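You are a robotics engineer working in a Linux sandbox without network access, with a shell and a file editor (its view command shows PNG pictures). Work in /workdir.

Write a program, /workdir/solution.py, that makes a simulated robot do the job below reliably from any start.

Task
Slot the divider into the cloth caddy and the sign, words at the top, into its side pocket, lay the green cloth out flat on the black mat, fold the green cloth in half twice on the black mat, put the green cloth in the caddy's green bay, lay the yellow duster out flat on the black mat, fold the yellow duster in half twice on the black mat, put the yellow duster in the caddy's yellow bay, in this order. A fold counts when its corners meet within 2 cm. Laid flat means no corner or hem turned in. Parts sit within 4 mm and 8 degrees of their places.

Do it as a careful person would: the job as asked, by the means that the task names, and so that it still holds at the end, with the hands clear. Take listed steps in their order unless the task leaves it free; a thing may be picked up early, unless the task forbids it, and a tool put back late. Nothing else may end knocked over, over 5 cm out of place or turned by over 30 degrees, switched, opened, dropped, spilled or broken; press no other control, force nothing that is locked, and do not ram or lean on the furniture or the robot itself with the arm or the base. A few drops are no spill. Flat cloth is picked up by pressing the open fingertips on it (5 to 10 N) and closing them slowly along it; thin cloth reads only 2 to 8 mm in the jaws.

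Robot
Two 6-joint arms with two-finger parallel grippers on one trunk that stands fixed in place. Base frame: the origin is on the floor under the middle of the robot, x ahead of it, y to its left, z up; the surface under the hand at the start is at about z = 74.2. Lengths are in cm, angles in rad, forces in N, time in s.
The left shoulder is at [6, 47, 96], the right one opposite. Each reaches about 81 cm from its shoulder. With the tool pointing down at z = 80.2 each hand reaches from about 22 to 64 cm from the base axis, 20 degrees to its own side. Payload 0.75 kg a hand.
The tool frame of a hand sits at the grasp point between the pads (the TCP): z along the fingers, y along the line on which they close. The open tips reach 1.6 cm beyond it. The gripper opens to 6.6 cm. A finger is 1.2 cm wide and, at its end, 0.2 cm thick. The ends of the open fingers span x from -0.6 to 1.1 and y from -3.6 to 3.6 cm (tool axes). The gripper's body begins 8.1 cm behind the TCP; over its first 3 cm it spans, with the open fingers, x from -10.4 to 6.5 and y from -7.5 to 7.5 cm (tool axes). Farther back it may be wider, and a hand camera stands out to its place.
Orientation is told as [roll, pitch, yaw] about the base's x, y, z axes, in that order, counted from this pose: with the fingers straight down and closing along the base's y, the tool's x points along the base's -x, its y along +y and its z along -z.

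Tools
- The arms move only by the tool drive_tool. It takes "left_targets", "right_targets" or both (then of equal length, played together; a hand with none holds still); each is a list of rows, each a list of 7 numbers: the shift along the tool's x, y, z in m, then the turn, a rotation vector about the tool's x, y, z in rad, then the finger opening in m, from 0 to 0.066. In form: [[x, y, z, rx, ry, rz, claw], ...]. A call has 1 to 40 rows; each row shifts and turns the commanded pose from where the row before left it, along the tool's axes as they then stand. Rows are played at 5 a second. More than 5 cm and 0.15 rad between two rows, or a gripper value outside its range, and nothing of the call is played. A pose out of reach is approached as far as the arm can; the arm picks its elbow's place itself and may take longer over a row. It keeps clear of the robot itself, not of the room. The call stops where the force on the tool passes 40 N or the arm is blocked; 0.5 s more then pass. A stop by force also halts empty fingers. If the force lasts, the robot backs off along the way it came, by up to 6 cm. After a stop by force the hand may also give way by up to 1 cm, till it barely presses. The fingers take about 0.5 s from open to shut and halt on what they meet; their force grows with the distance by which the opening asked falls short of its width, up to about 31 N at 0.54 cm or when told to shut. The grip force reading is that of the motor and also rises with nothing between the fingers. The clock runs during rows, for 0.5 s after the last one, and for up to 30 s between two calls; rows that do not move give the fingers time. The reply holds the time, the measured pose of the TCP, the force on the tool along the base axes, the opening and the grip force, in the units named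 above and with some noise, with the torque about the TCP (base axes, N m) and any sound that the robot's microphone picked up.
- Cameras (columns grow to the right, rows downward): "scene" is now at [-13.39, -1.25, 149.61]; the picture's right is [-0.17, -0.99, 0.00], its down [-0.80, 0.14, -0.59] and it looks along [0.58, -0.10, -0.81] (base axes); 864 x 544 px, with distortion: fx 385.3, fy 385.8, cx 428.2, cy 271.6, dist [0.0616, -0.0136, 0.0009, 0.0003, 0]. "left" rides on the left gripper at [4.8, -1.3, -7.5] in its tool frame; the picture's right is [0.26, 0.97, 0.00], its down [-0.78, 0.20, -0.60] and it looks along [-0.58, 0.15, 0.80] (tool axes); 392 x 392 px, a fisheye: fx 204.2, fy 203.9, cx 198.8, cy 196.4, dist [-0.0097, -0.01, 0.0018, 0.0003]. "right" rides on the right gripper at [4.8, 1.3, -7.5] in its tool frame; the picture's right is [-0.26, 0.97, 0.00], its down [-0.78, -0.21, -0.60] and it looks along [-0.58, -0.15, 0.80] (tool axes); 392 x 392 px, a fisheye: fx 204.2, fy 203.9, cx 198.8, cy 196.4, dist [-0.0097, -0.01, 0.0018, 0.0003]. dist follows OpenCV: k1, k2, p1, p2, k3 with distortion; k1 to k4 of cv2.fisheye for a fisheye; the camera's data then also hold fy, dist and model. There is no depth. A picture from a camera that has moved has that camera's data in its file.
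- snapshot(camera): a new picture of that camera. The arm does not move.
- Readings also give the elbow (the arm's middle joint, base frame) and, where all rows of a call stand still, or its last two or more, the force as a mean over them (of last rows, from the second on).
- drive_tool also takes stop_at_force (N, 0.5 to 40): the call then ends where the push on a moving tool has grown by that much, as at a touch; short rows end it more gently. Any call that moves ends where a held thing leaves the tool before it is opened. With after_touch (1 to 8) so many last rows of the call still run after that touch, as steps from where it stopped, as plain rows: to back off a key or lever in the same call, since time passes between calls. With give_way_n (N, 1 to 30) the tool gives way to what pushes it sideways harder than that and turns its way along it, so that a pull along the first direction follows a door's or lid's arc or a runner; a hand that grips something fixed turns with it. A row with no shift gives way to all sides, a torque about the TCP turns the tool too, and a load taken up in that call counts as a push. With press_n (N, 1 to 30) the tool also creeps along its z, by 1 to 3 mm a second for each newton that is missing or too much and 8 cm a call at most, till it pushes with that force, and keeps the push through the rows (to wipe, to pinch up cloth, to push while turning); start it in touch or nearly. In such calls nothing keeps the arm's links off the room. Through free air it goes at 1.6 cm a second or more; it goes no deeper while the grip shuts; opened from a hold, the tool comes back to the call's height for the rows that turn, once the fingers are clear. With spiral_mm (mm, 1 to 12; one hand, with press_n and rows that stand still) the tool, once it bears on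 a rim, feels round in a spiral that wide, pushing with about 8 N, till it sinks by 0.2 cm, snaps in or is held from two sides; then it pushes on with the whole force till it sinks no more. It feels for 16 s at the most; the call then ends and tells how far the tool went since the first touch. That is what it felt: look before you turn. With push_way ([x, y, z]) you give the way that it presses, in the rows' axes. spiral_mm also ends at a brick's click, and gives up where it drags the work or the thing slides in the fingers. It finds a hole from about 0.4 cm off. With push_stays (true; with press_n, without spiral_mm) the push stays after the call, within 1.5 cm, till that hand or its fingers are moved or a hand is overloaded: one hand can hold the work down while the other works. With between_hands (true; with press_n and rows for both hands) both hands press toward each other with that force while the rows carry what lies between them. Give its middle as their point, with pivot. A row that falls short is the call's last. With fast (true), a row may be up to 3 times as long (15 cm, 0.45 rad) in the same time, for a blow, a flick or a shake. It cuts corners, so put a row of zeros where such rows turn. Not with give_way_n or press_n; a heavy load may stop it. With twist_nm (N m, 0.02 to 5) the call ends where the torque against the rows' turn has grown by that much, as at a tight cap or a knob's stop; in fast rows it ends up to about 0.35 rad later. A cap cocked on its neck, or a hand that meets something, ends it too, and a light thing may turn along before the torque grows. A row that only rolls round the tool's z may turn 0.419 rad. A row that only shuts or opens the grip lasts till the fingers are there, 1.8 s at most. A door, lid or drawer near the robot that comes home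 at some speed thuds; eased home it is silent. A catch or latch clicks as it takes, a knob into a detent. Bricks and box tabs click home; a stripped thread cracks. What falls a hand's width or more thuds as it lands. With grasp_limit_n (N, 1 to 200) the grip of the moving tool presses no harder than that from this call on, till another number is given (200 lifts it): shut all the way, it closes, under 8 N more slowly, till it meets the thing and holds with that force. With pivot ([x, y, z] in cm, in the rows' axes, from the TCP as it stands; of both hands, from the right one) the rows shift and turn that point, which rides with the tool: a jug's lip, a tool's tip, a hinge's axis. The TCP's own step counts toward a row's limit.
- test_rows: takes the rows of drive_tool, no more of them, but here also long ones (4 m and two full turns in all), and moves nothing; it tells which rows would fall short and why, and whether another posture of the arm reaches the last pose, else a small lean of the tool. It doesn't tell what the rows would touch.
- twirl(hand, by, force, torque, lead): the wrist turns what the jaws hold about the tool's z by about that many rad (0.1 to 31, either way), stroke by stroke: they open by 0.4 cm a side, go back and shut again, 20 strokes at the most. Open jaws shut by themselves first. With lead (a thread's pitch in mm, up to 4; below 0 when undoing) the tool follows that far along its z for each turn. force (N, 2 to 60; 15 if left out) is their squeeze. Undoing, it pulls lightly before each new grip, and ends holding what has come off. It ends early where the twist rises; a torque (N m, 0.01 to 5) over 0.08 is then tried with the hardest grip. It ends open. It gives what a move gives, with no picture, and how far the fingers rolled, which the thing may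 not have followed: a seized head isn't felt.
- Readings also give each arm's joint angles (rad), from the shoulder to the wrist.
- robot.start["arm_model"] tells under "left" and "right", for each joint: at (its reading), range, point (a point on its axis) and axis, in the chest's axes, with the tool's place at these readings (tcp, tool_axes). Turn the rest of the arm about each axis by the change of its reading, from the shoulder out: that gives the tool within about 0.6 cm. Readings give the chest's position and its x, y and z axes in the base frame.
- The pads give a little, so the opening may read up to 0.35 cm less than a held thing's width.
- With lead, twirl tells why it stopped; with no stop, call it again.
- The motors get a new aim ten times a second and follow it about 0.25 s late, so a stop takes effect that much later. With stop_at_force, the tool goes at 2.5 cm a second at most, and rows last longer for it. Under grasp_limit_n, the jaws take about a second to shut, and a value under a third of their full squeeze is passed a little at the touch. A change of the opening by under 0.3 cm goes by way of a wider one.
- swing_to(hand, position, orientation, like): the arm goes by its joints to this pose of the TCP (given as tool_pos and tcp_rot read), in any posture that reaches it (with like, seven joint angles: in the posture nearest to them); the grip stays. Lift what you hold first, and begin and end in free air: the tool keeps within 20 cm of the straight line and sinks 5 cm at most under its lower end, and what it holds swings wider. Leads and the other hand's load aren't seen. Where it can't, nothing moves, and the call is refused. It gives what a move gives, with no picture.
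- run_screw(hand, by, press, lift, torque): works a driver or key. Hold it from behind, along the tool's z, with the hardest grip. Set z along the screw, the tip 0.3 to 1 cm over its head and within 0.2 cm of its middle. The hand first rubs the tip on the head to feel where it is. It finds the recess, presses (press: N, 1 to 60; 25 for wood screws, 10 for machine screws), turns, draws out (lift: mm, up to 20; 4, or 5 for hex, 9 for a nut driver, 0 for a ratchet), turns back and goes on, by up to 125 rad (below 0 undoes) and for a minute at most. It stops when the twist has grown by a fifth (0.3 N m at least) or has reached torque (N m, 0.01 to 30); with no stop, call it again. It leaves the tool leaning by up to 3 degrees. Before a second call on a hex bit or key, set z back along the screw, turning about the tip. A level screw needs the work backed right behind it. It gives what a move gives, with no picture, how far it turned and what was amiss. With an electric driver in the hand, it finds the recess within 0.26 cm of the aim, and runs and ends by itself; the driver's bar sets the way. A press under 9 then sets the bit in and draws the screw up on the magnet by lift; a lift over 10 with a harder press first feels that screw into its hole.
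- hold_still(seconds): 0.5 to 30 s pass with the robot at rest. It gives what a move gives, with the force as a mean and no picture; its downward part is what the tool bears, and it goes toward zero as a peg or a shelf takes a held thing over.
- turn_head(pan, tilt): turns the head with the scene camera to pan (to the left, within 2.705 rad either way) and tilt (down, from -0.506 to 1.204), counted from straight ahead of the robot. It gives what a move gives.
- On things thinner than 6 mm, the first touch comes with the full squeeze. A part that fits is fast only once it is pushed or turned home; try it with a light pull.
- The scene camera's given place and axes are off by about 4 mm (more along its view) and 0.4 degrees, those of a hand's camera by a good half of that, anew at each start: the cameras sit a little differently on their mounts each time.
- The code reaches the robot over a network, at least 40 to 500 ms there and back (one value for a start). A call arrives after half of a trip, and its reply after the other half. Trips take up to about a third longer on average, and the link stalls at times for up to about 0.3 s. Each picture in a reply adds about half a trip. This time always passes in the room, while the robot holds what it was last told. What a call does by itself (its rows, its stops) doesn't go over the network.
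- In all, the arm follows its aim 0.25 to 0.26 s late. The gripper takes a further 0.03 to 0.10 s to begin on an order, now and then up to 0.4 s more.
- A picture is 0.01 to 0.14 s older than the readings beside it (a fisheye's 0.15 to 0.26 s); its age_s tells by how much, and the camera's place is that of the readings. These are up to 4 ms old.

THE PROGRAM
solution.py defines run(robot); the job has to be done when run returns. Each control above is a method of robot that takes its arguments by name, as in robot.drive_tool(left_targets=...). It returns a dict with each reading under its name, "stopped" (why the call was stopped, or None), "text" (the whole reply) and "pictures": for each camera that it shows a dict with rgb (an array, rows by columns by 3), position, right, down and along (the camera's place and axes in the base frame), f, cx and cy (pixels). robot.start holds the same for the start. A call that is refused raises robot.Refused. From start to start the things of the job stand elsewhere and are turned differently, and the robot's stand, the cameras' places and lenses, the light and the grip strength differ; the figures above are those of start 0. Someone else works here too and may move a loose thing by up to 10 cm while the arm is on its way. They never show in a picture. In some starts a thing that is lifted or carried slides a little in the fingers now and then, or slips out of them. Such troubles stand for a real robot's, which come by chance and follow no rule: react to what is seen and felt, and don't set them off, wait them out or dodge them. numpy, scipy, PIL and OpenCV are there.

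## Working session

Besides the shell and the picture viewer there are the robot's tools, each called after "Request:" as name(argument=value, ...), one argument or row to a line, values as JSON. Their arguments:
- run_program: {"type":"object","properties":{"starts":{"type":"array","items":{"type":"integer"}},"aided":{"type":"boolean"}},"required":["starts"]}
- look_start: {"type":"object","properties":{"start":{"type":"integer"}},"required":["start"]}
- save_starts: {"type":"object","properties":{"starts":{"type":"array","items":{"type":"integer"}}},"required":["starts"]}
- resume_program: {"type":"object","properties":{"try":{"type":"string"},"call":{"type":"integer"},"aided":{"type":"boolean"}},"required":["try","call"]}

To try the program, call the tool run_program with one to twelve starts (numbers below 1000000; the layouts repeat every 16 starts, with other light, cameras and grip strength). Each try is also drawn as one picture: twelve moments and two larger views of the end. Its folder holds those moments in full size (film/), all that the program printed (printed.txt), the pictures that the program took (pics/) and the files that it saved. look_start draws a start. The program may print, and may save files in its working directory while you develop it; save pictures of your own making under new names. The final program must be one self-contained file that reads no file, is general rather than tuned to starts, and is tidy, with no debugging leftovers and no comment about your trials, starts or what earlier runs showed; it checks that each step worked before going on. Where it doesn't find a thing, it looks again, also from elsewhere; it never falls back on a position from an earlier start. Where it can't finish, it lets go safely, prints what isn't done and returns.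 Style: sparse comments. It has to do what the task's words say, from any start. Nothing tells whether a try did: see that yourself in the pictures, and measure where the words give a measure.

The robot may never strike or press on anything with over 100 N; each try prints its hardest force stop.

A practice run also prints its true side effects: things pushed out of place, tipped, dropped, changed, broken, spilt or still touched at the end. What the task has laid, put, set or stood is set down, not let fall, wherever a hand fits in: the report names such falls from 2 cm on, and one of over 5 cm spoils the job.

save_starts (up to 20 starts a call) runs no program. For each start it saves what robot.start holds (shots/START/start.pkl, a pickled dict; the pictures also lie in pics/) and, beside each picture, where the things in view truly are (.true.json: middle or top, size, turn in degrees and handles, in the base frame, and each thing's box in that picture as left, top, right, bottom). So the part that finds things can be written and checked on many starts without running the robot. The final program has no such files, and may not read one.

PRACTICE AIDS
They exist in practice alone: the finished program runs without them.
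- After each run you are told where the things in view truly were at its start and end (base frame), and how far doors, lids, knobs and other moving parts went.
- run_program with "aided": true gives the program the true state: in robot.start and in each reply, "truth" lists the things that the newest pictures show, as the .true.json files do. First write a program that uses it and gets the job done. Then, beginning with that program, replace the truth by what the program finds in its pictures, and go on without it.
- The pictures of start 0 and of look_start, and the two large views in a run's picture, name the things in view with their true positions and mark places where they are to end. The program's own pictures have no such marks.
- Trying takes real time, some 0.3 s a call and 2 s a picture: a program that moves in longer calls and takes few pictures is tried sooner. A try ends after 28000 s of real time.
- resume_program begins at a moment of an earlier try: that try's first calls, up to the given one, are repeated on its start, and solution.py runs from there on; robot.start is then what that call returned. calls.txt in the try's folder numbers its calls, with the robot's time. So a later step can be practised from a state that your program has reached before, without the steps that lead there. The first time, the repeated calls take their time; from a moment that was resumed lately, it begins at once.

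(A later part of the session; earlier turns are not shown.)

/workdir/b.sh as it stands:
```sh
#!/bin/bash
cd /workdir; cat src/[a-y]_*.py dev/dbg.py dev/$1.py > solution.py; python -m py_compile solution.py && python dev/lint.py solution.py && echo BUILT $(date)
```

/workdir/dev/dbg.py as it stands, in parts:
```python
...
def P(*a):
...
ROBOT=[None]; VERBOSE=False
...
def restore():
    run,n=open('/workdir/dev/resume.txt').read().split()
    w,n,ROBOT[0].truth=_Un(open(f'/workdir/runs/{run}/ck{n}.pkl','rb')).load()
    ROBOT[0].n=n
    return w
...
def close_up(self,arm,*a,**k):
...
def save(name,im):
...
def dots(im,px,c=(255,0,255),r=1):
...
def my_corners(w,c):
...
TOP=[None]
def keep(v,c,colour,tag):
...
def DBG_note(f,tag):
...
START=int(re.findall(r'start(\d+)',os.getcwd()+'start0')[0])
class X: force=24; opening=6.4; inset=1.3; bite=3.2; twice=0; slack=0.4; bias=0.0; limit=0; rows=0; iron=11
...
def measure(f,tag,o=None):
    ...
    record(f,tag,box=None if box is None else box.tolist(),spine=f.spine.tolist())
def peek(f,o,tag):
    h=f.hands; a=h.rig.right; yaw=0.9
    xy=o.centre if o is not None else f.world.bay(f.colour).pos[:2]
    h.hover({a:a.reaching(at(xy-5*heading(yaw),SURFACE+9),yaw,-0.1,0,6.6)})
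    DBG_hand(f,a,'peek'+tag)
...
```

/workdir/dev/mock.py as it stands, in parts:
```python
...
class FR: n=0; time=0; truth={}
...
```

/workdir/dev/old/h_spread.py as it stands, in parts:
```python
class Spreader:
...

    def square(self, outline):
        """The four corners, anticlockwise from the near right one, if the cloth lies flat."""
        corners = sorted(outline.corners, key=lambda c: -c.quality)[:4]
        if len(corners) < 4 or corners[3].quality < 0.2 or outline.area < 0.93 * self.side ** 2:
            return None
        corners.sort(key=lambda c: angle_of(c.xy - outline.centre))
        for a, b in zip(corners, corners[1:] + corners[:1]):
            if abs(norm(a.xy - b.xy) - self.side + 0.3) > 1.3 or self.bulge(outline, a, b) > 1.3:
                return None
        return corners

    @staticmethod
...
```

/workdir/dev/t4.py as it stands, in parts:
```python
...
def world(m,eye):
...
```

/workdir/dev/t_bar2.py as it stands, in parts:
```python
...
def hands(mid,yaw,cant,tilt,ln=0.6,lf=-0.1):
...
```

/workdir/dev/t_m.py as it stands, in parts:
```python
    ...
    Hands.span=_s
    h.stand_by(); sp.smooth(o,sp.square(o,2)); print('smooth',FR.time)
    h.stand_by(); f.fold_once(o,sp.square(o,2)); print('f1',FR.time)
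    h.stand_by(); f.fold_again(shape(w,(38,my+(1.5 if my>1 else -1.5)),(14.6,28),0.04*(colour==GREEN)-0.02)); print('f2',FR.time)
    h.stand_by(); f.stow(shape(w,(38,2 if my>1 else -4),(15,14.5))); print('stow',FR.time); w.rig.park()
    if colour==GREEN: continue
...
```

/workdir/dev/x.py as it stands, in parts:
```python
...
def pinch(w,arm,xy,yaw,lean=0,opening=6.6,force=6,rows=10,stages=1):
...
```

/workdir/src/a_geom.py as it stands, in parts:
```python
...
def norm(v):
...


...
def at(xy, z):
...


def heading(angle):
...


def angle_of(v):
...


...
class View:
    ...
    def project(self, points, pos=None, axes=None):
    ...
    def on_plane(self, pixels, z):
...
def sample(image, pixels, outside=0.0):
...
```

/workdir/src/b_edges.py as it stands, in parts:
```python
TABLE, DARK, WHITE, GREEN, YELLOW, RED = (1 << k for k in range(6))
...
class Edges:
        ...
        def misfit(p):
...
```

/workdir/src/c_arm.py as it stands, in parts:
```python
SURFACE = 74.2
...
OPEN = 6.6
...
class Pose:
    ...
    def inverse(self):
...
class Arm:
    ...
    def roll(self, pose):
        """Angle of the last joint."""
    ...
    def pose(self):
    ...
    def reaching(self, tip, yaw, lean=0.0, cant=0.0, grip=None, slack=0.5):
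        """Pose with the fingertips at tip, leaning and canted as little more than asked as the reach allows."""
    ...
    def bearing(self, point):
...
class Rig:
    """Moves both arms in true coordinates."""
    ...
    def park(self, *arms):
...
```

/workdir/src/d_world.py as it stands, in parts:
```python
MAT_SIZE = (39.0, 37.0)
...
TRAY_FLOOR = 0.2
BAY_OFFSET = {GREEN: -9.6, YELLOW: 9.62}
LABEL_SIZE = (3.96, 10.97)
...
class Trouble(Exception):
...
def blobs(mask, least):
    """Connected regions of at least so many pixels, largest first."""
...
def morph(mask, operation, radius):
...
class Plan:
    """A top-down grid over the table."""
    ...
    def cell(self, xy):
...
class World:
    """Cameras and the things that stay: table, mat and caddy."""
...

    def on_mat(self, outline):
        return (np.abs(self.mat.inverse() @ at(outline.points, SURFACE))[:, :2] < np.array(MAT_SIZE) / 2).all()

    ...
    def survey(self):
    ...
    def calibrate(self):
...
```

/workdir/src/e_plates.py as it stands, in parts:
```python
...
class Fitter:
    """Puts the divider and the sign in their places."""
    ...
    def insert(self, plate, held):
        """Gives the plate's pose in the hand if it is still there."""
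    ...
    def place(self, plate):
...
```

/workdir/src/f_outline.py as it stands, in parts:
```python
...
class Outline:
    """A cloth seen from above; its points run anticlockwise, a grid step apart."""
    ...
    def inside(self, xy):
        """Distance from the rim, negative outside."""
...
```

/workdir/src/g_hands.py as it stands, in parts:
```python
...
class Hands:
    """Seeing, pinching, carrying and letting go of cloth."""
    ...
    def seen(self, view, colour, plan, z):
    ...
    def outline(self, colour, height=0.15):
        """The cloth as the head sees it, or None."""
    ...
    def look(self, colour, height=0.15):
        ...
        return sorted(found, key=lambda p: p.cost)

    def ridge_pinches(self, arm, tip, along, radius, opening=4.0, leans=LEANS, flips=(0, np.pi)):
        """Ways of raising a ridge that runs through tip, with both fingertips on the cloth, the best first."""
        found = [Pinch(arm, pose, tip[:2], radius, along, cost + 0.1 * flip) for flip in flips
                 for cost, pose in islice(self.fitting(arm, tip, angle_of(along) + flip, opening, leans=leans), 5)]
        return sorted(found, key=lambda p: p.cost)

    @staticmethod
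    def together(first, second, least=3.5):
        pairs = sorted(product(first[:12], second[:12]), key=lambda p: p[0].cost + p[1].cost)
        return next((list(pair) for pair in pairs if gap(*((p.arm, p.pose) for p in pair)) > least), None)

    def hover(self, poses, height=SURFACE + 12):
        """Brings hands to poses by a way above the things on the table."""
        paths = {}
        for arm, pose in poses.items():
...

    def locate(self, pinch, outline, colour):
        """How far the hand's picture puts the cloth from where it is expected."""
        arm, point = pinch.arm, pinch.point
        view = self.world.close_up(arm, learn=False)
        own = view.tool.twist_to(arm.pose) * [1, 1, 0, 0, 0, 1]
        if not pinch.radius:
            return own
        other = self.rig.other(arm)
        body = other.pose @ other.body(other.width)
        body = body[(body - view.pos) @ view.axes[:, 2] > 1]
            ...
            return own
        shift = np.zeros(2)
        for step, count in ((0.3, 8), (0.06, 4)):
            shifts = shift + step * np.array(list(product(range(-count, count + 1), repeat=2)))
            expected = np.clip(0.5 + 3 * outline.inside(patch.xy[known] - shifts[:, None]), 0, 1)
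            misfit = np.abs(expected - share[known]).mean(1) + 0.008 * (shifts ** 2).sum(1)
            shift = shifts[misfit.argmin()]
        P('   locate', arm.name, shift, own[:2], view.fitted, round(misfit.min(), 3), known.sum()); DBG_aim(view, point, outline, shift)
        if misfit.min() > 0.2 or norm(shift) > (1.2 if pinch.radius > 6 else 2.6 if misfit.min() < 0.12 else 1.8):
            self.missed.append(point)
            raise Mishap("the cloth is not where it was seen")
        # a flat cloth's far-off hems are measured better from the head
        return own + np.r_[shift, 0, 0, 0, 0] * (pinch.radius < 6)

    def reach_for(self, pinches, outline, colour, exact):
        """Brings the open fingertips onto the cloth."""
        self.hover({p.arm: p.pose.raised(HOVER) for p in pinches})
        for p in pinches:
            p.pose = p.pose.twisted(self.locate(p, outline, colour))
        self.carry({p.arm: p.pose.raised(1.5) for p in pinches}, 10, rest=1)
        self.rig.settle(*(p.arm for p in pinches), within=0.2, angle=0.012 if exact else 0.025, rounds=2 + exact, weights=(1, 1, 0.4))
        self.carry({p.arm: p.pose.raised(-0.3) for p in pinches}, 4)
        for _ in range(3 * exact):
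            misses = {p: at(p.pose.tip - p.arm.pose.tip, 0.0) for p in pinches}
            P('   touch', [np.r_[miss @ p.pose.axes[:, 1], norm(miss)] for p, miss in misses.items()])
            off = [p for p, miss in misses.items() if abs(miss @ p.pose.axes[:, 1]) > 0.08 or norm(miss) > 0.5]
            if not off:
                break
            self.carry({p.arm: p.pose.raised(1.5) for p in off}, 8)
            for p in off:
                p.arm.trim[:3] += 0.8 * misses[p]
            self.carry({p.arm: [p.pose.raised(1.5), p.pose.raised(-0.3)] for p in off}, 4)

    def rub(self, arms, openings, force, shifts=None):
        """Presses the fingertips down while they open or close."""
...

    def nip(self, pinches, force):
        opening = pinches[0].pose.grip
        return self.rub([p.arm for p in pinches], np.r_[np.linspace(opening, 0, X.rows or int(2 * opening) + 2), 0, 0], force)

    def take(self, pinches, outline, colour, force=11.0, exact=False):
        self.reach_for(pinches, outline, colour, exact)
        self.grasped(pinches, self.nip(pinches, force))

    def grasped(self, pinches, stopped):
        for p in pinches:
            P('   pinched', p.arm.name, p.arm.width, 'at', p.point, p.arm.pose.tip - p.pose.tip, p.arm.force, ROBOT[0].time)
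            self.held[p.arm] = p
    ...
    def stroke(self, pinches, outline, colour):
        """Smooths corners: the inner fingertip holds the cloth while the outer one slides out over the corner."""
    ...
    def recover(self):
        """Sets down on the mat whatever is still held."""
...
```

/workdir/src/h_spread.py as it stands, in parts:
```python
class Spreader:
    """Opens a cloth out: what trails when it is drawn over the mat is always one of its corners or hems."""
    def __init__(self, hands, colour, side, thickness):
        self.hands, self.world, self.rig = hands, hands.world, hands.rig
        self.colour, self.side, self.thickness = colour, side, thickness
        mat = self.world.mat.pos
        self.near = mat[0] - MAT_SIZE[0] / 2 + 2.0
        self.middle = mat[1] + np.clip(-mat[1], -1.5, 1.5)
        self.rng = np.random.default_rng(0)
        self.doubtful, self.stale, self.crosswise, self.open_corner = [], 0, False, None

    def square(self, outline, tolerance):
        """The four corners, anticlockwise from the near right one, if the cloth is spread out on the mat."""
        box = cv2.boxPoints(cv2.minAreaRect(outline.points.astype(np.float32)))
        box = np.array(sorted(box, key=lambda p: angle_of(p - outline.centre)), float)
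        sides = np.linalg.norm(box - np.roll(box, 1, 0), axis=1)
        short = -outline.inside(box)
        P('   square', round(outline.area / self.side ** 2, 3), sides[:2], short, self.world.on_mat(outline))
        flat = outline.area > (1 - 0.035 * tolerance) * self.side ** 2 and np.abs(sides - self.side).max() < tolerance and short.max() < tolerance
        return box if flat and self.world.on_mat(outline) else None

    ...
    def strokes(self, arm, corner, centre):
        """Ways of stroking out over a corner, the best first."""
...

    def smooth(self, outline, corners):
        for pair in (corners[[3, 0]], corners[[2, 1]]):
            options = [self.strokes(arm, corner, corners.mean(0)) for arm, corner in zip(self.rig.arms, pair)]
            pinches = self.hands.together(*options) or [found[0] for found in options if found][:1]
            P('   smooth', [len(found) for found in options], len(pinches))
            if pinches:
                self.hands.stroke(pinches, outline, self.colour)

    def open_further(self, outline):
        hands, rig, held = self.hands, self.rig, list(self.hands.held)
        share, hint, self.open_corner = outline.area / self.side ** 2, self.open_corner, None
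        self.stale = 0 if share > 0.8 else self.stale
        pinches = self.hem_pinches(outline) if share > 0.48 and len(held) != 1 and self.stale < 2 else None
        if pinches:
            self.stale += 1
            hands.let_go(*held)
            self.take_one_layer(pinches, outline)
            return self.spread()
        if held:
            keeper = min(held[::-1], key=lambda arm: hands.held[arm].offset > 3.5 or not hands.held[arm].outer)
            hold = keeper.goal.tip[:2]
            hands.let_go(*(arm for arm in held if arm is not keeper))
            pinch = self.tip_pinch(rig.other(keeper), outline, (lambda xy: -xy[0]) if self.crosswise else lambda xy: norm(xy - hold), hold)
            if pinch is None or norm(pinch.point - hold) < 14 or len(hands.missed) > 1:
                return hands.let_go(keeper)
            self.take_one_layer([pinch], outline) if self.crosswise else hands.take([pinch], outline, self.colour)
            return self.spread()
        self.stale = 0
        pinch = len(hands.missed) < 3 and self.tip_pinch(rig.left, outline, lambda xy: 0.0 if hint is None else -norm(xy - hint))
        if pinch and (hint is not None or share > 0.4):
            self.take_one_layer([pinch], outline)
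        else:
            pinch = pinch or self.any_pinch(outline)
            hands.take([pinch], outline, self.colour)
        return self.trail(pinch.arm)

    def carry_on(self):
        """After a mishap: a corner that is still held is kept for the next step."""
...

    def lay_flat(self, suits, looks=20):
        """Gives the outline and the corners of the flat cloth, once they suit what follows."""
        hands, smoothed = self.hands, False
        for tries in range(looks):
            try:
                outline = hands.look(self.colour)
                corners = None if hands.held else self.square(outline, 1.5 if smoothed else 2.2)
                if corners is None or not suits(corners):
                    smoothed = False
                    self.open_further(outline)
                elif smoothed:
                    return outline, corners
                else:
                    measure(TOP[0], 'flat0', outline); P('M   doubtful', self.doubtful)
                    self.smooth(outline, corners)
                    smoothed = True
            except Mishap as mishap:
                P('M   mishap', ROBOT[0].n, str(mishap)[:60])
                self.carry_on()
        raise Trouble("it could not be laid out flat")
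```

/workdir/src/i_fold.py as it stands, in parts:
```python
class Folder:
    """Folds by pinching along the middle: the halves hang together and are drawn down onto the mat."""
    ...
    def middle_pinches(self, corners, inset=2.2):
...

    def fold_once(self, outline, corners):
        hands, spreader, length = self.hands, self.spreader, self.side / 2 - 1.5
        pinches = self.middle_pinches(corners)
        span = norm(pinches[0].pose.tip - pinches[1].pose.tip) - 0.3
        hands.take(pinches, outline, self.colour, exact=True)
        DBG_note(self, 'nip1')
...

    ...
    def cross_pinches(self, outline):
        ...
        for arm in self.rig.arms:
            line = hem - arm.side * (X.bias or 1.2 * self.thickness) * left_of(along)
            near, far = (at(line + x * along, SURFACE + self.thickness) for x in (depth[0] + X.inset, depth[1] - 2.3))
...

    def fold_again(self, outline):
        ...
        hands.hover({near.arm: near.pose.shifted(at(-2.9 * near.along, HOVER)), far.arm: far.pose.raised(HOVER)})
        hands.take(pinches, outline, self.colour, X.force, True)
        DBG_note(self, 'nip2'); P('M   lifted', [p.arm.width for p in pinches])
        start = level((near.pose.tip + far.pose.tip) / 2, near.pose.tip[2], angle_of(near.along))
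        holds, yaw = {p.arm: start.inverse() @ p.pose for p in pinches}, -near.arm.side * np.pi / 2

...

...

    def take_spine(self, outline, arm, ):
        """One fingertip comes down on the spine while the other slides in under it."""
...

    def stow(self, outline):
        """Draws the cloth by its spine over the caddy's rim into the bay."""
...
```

```bash
cd /workdir; cat > dev/ed.py <<'E'
def _p(f): return f if f.startswith('/') else '/workdir/'+f if '/' in f else '/workdir/src/'+f
def sub(f,a,b):
    f=_p(f); s=open(f).read(); assert s.count(a)==1,(f,a,s.count(a)); open(f,'w').write(s.replace(a,b))
def between(f,a,b,new):
    f=_p(f); s=open(f).read(); i=s.index(a); j=s.index(b,i) if b else len(s); open(f,'w').write(s[:i]+new+s[j:])
E
python - <<'E'
import sys; sys.path.insert(0,'dev')
from ed import *
g='src/g_hands.py'
sub(g,'''    def locate(self, pinch, outline, colour):
        """How far the hand's picture puts the cloth from where it is expected."""''','''    def locate(self, pinch, outline, colour, follow):
        """How far the hand is to move by its own picture; unless it is to follow the cloth, that is only checked."""''')
sub(g,'''        if misfit.min() > 0.2 or norm(shift) > (1.2 if pinch.radius > 6 else 2.6 if misfit.min() < 0.12 else 1.8):''','''        if misfit.min() > 0.25 - 0.05 * follow or norm(shift) > (2.6 if follow and misfit.min() < 0.12 else 1.8):''')
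sub(g,'''        # a flat cloth's far-off hems are measured better from the head
        return own + np.r_[shift, 0, 0, 0, 0] * (pinch.radius < 6)''','''        return own + np.r_[shift, 0, 0, 0, 0] * follow''')
sub(g,'self.locate(p, outline, colour))','self.locate(p, outline, colour, not exact))')
between(g,'    def nip(self, pinches, force):','    def take(self','''    def nip(self, pinches, force):
        """Closes the fingertips along the cloth, going on if it springs free on the way."""
        arms, opening = [p.arm for p in pinches], pinches[0].pose.grip
        for _ in range(3):
            stopped = self.rub(arms, np.r_[np.linspace(opening, 0, int(2 * opening) + 2), 0, 0], force)
            opening = min(arm.width for arm in arms)
            if "left the tool" not in (stopped or "") or opening < 0.1:
                break
        return stopped

''')
h='src/h_spread.py'
between(h,'    def square(self, outline, tolerance):','    @staticmethod','''    def square(self, outline):
        """The corners of the spread cloth, anticlockwise from the near right one, and by how much each falls short."""
        box = cv2.boxPoints(cv2.minAreaRect(outline.points.astype(np.float32)))
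        box = np.array(sorted(box, key=lambda p: angle_of(p - outline.centre)), float)
        sides = np.linalg.norm(box - np.roll(box, 1, 0), axis=1)
        short = -outline.inside(box)
        P('   square', round(outline.area / self.side ** 2, 3), sides[:2], short, self.world.on_mat(outline))
        spread = outline.area > 0.92 * self.side ** 2 and np.abs(sides - self.side).max() < 1.8 and short.max() < 3
        return (box, short) if spread and self.world.on_mat(outline, 0.5) else (None, None)

''')
between(h,'    def smooth(self, outline, corners):','    def open_further','''    def smooth(self, outline, corners, short):
        for pair in ((3, 0), (2, 1)):
            options = [self.strokes(arm, corners[k], corners.mean(0)) for arm, k in zip(self.rig.arms, pair) if short[k] > X.short]
            pinches = len(options) > 1 and self.hands.together(*options) or [found[0] for found in options if found][:1]
            P('   smooth', [len(found) for found in options], len(pinches))
            if pinches:
                self.hands.stroke(pinches, outline, self.colour)

''')
between(h,'    def lay_flat(',None,'''    def work_on(self, outline):
        """Takes the next step towards a flat cloth; gives its corners once it is."""
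        corners, short = (None, None) if self.hands.held else self.square(outline)
        if corners is not None:
            measure(TOP[0], 'flat%d' % self.smoothed, outline); P('M   short', short)
            if short.max() > X.short and self.smoothed < X.smooth:
                self.smoothed += 1
                return self.smooth(outline, corners, short)
            if short.max() < X.accept:
                return corners
        self.open_further(outline)
        return None
''')
sub(h,'''        share, hint, self.open_corner = outline.area / self.side ** 2, self.open_corner, None
''','''        share, hint, self.open_corner, self.smoothed = outline.area / self.side ** 2, self.open_corner, None, 0
''')
sub(h,'''self.doubtful, self.stale, self.crosswise, self.open_corner = [], 0, False, None''','''self.doubtful, self.stale, self.smoothed, self.crosswise, self.open_corner = [], 0, 0, False, None''')
sub('src/d_world.py','''    def on_mat(self, outline):
        return (np.abs(self.mat.inverse() @ at(outline.points, SURFACE))[:, :2] < np.array(MAT_SIZE) / 2).all()''','''    def on_mat(self, outline, margin=0.0):
        return (np.abs(self.mat.inverse() @ at(outline.points, SURFACE))[:, :2] < np.array(MAT_SIZE) / 2 + margin).all()''')
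E
grep -n "square" runs/036_start6[3579]/log.txt runs/036_start7[01]/log.txt runs/036_start6[248]/log.txt | grep -v "square 0\.[0-8]" | cut -c1-150
```

```text
runs/036_start63/log.txt:72:   square 0.95 [27.9  27.77] [0.91 0.46 0.89 1.11] True
runs/036_start63/log.txt:79:   square 0.967 [27.95 27.76] [0.37 0.99 0.87 0.74] False
runs/036_start65/log.txt:50:   square 0.944 [27.34 28.08] [0.7  2.02 0.5  1.43] True
runs/036_start65/log.txt:57:   square 0.94 [27.73 28.23] [0.35 2.99 1.03 0.69] False
runs/036_start65/log.txt:70:   square 0.949 [27.75 27.66] [0.8  2.05 0.41 0.9 ] True
runs/036_start65/log.txt:77:   square 0.933 [27.5  28.23] [0.25 2.84 1.04 0.9 ] False
runs/036_start65/log.txt:90:   square 0.949 [27.63 27.89] [0.34 1.93 0.52 1.53] True
runs/036_start65/log.txt:97:   square 0.944 [27.54 28.42] [0.38 2.74 1.21 0.86] False
runs/036_start67/log.txt:67:   square 0.936 [27.14 28.44] [2.01 0.42 2.28 0.8 ] True
runs/036_start67/log.txt:80:   square 0.954 [27.83 27.67] [1.95 0.33 1.42 0.67] True
runs/036_start67/log.txt:87:   square 0.961 [27.91 27.63] [0.54 1.15 1.71 0.81] False
runs/036_start67/log.txt:100:   square 0.97 [28.04 28.27] [0.82 0.76 2.48 0.83] True
runs/036_start69/log.txt:54:   square 0.957 [27.91 27.5 ] [0.32 0.69 0.53 1.95] True
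runs/036_start69/log.txt:61:   square 0.95 [27.79 27.77] [0.21 1.17 0.68 1.01] False
runs/036_start69/log.txt:74:   square 0.966 [27.92 27.8 ] [0.41 0.58 0.6  1.96] False
runs/036_start70/log.txt:92:   square 0.987 [28.23 28.  ] [0.47 0.42 0.66 1.14] True
runs/036_start70/log.txt:99:   square 0.988 [28.24 28.25] [0.5  1.35 1.54 1.1 ] False
runs/036_start71/log.txt:66:   square 0.963 [27.79 27.99] [1.1  1.08 0.66 0.53] True
runs/036_start71/log.txt:73:   square 0.963 [28.23 27.96] [1.05 1.64 0.86 0.78] False
runs/036_start71/log.txt:86:   square 0.972 [27.89 28.17] [0.68 1.08 0.78 0.34] True
runs/036_start71/log.txt:93:   square 0.972 [27.87 28.37] [0.65 1.41 1.07 0.53] False
runs/036_start62/log.txt:41:   square 1.0 [28.22 28.76] [1.05 1.   0.51 1.02] True
runs/036_start62/log.txt:48:   square 1.002 [28.36 28.47] [0.58 1.35 0.9  0.35] False
runs/036_start62/log.txt:60:   square 1.001 [28.23 28.25] [0.89 0.69 0.55 1.1 ] True
runs/036_start62/log.txt:67:   square 0.998 [28.29 28.42] [0.56 1.28 0.82 0.72] False
runs/036_start62/log.txt:80:   square 1.0 [28.22 28.56] [0.93 0.5  0.56 1.05] True
runs/036_start62/log.txt:87:   square 1.013 [28.36 28.72] [0.77 0.8  1.04 1.08] True
runs/036_start64/log.txt:53:   square 1.012 [28.19 28.45] [0.37 0.36 0.46 0.85] True
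runs/036_start64/log.txt:60:   square 1.001 [28.09 28.41] [0.47 0.9  0.77 0.62] False
runs/036_start64/log.txt:74:   square 1.001 [28.25 28.25] [0.35 0.55 0.35 0.7 ] True
runs/036_start64/log.txt:81:   square 1.008 [28.37 28.53] [0.33 0.81 1.11 0.72] True
runs/036_start68/log.txt:45:   square 1.022 [28.42 28.42] [0.72 0.33 0.14 0.69] True
runs/036_start68/log.txt:52:   square 1.006 [28.37 28.21] [0.73 1.3  0.43 0.71] False
runs/036_start68/log.txt:67:   square 1.012 [28.26 28.9 ] [0.88 0.56 0.24 0.8 ] True
runs/036_start68/log.txt:74:   square 1.009 [28.34 28.8 ] [0.87 0.65 0.95 1.19] True
```

```bash
cd /workdir; python - <<'E'
import sys; sys.path.insert(0,'dev')
from ed import *
f='src/i_fold.py'
sub(f,'def take_spine(self, outline, arm, ):','def take_spine(self, outline, arm):')
sub(f,'''        hands.take(pinches, outline, self.colour, X.force, True)
''','''        hands.take(pinches, outline, self.colour, X.force, True)
        if min(p.arm.width for p in pinches) < 0.13 + 1.55 * self.thickness:
            P('M   THIN', [p.arm.width for p in pinches])
''')
sub(f,'(X.bias or 1.2 * self.thickness)','(X.bias or 2.6 * self.thickness)')
open('/workdir/'+f,'a').write('''
    def neat(self, outline, folds):
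        """Whether the outline is that of the cloth so often folded, with its corners together."""
        short, long = sorted(cv2.minAreaRect(outline.points.astype(np.float32))[1])
        half = self.side / 2
        P('   neat', folds, round(short, 2), round(long, 2), round(outline.area / short / long, 3))
        if folds == 1:
            return half - 1 < short < half + X.f1 and abs(long - self.side) < 1.5 and outline.area > 0.88 * short * long
        return half - 1 < short and long < half + X.f2 and outline.area > 0.85 * short * long

    def from_above(self, xy, z):
        """The cloth around xy as the right hand sees it, or None."""
        hands, arm = self.hands, self.rig.right
        facing = arm.bearing(xy)
        hands.hover({arm: arm.reaching(at(xy - 9 * heading(facing), SURFACE + 18), facing, -0.3, grip=OPEN)})
        view, plan = self.world.close_up(arm, learn=False), Plan(xy - 19, xy + 19, 0.25)
        found = blobs(morph(hands.seen(view, self.colour, plan, z) > 0.45, cv2.MORPH_CLOSE, 1), 700)
        outline = Outline(plan, ndi.binary_fill_holes(found[0]), z) if found else None
        DBG_above(self, view, plan, z, outline)
        return outline

    def stowed(self):
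        bay = self.world.bay(self.colour)
        outline = self.from_above(bay.pos[:2], bay.pos[2] + 3 * self.thickness)
        measure(self, 'stow', outline)
        return outline is not None and self.neat(outline, 2) and np.abs(bay.inverse() @ at(outline.points, 0.0))[:, :2].max() < BAY_SIZE / 2 + 0.6

    def work(self):
        """Lays the cloth out, folds it twice and stows it; each step is checked, and a poor one is made again."""
        hands, spreader, folds, retries = self.hands, self.spreader, 0, 0
        for _ in range(X.looks):
            try:
                outline = hands.look(self.colour, 0.15 + folds * self.thickness)
                if folds:
                    measure(self, 'f%d' % folds, outline)
                if folds == 2 and not self.neat(outline, 2):
                    folds, retries = 1, retries + 1
                if folds and (retries > 2 or not self.neat(outline, folds) or not self.world.on_mat(outline, 0.5)):
                    P('M   AGAIN')
                    folds = retries = 0
                if folds == 0:
                    corners = spreader.work_on(outline)
                    pinches = corners is not None and self.middle_pinches(corners)
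                    if pinches:
                        folds, spreader.smoothed = 1, 0
                        self.fold_once(outline, pinches)
                    elif corners is not None:
                        spreader.open_further(outline)
                elif folds == 1:
                    folds = 2
                    self.fold_again(outline)
                else:
                    retries += 1
                    measure(self, 'f2h', self.from_above(outline.centre, SURFACE + 3 * self.thickness))
                    self.stow(outline)
                    if self.stowed():
                        return
                    folds = 0
            except Mishap as mishap:
                P('M   mishap', ROBOT[0].n, str(mishap)[:60])
                hands.recover() if folds else spreader.carry_on()
        raise Trouble("it is not folded and in its bay")
''')
sub(f,'''    def fold_once(self, outline, corners):
        hands, spreader, length = self.hands, self.spreader, self.side / 2 - 1.5
        pinches = self.middle_pinches(corners)
''','''    def fold_once(self, outline, pinches):
        hands, spreader, length = self.hands, self.spreader, self.side / 2 - 1.5
''')
sub('src/d_world.py','BAY_OFFSET =','BAY_SIZE = 17.4\nBAY_OFFSET =')
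d='dev/dbg.py'
sub(d,'iron=11','iron=11; short=1.0; smooth=1; accept=2.2; f1=2.2; f2=3.0; looks=14')
between(d,'def peek(f,o,tag):',None,'''def DBG_above(f,v,plan,z,o):
    c=my_corners(f.world,f.colour); keep(v,c,f.colour,'above')
    sub=Plan(plan.low+6,plan.low+32,26/320); im=sample(v.rgb,v.project(at(sub.xy,z))).copy()
    if o is not None: dots(im,sub.cell(o.points[::2])[:,::-1],(255,0,0),0)
    if c is not None: dots(im,sub.cell(v.on_plane(v.project(c),z))[:,::-1],r=2)
    save('above',im[::-1,::-1])
def cloth(h,colour):
    f=TOP[0]=Folder(Spreader(h,colour,28.0,0.3 if colour==GREEN else 0.15))
    f.work(); P('M DONE',ROBOT[0].time); h.rig.park(); DBG_note(f,'end'); measure(f,'stow')
''')
E
cat > dev/p_h.py <<'E'
@guarded
def run(robot):
    rig=Rig(robot); w=World(rig); rig.park(); w.survey(); w.calibrate(); f=Fitter(w); f.place(f.divider); f.place(f.sign)
    cloth(Hands(w),(GREEN,YELLOW)[START%2])
E
cat > dev/p_x.py <<'E'
@guarded
def run(robot):
    rig=Rig(robot); w=World(rig); rig.park(); w.survey(); w.calibrate(); f=Fitter(w); f.place(f.divider); f.place(f.sign)
    h=Hands(w); cloth(h,GREEN); cloth(h,YELLOW)
E
python - <<'E'
import sys; sys.path.insert(0,'/workdir/dev')
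from ed import *
m='dev/t_m.py'
sub(m,'sp.smooth(o,sp.square(o,2))','sp.smooth(o,sp.square(o)[0],[2]*4)')
sub(m,'f.fold_once(o,sp.square(o,2))','f.fold_once(o,f.middle_pinches(sp.square(o)[0]))')
sub(m,"print('stow',FR.time);","print('stow',FR.time); xy=w.bay(colour).pos[:2]; a=w.rig.right; p=a.reaching(at(xy-9*heading(a.bearing(xy)),SURFACE+18),a.bearing(xy),-0.3,grip=OPEN); print('above',p.axes[:,2]); h.hover({a:p});")
E
python dev/t_m.py 2>&1 | grep -i "BAD\|above\|error\|line"; ./b.sh p_h
```

```text
   BAD 9 {'right slack': 0.3} [array([58.97, 14.64, 79.6 ]), array([58.97, -9.76, 79.77])] ['insist', 'let_go', 'spread']
   BAD 12 {'left slack': 0.1} [array([36.42, 36.  , 93.2 ]), array([ 36.42, -36.  ,  93.2 ])] ['carry', 'hover', 'stand_by']
above [-0.25 -0.16 -0.96]
   BAD 9 {'right slack': 0.3} [array([58.97, 14.64, 79.6 ]), array([58.97, -9.76, 79.77])] ['insist', 'let_go', 'spread']
   BAD 12 {'left slack': 0.1} [array([36.42, 36.  , 93.2 ]), array([ 36.42, -36.  ,  93.2 ])] ['carry', 'hover', 'stand_by']
above [-0.27 -0.11 -0.96]
   BAD 9 {'right slack': 0.2} [array([59.87,  8.4 , 79.94]), array([ 59.87, -16.  ,  79.42])] ['insist', 'let_go', 'spread']
   BAD 12 {'left slack': 0.1} [array([37.32, 36.  , 93.2 ]), array([ 37.32, -36.  ,  93.2 ])] ['carry', 'hover', 'stand_by']
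   BAD 12 {'right slack': 0.1} [array([56.57,  9.32, 73.89]), array([ 57.52, -15.93,  73.9 ])] ['stroke', 'smooth', '<module>']
   BAD 16 {'gap': 0.3} [array([29.06, -7.81, 79.5 ]), array([43.06, -7.56, 79.5 ])] ['carry', 'hover', 'fold_again']
   BAD 8 {'right slack': 0.2} [array([44.36,  3.64, 82.71]), array([44.56, -9.27, 83.26])] ['insist', 'release', 'fold_again']
above [-0.28 -0.1  -0.96]
   BAD 9 {'right slack': 0.2} [array([59.87,  8.4 , 79.94]), array([ 59.87, -16.  ,  79.42])] ['insist', 'let_go', 'spread']
   BAD 12 {'left slack': 0.1} [array([37.32, 36.  , 93.2 ]), array([ 37.32, -36.  ,  93.2 ])] ['carry', 'hover', 'stand_by']
   BAD 12 {'right slack': 0.1} [array([56.57,  9.32, 73.89]), array([ 57.52, -15.93,  73.9 ])] ['stroke', 'smooth', '<module>']
   BAD 8 {'right slack': 0.2} [array([44.36,  3.64, 82.71]), array([44.56, -9.27, 83.26])] ['insist', 'release', 'fold_again']
above [-0.29 -0.07 -0.96]
   BAD 9 {'left slack': 0.1, 'right slack': 0.1} [array([58.51, 12.2 , 79.76]), array([ 58.52, -12.2 ,  79.59])] ['insist', 'let_go', 'spread']
above [-0.26 -0.14 -0.96]
   BAD 9 {'left slack': 0.1, 'right slack': 0.1} [array([58.51, 12.2 , 79.76]), array([ 58.52, -12.2 ,  79.59])] ['insist', 'let_go', 'spread']
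above [-0.28 -0.09 -0.96]
   BAD 12 {'left slack': 0.3} [array([35.97, 36.  , 93.2 ])] ['carry', 'hover', 'stand_by']
BUILT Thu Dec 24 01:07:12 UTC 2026
```

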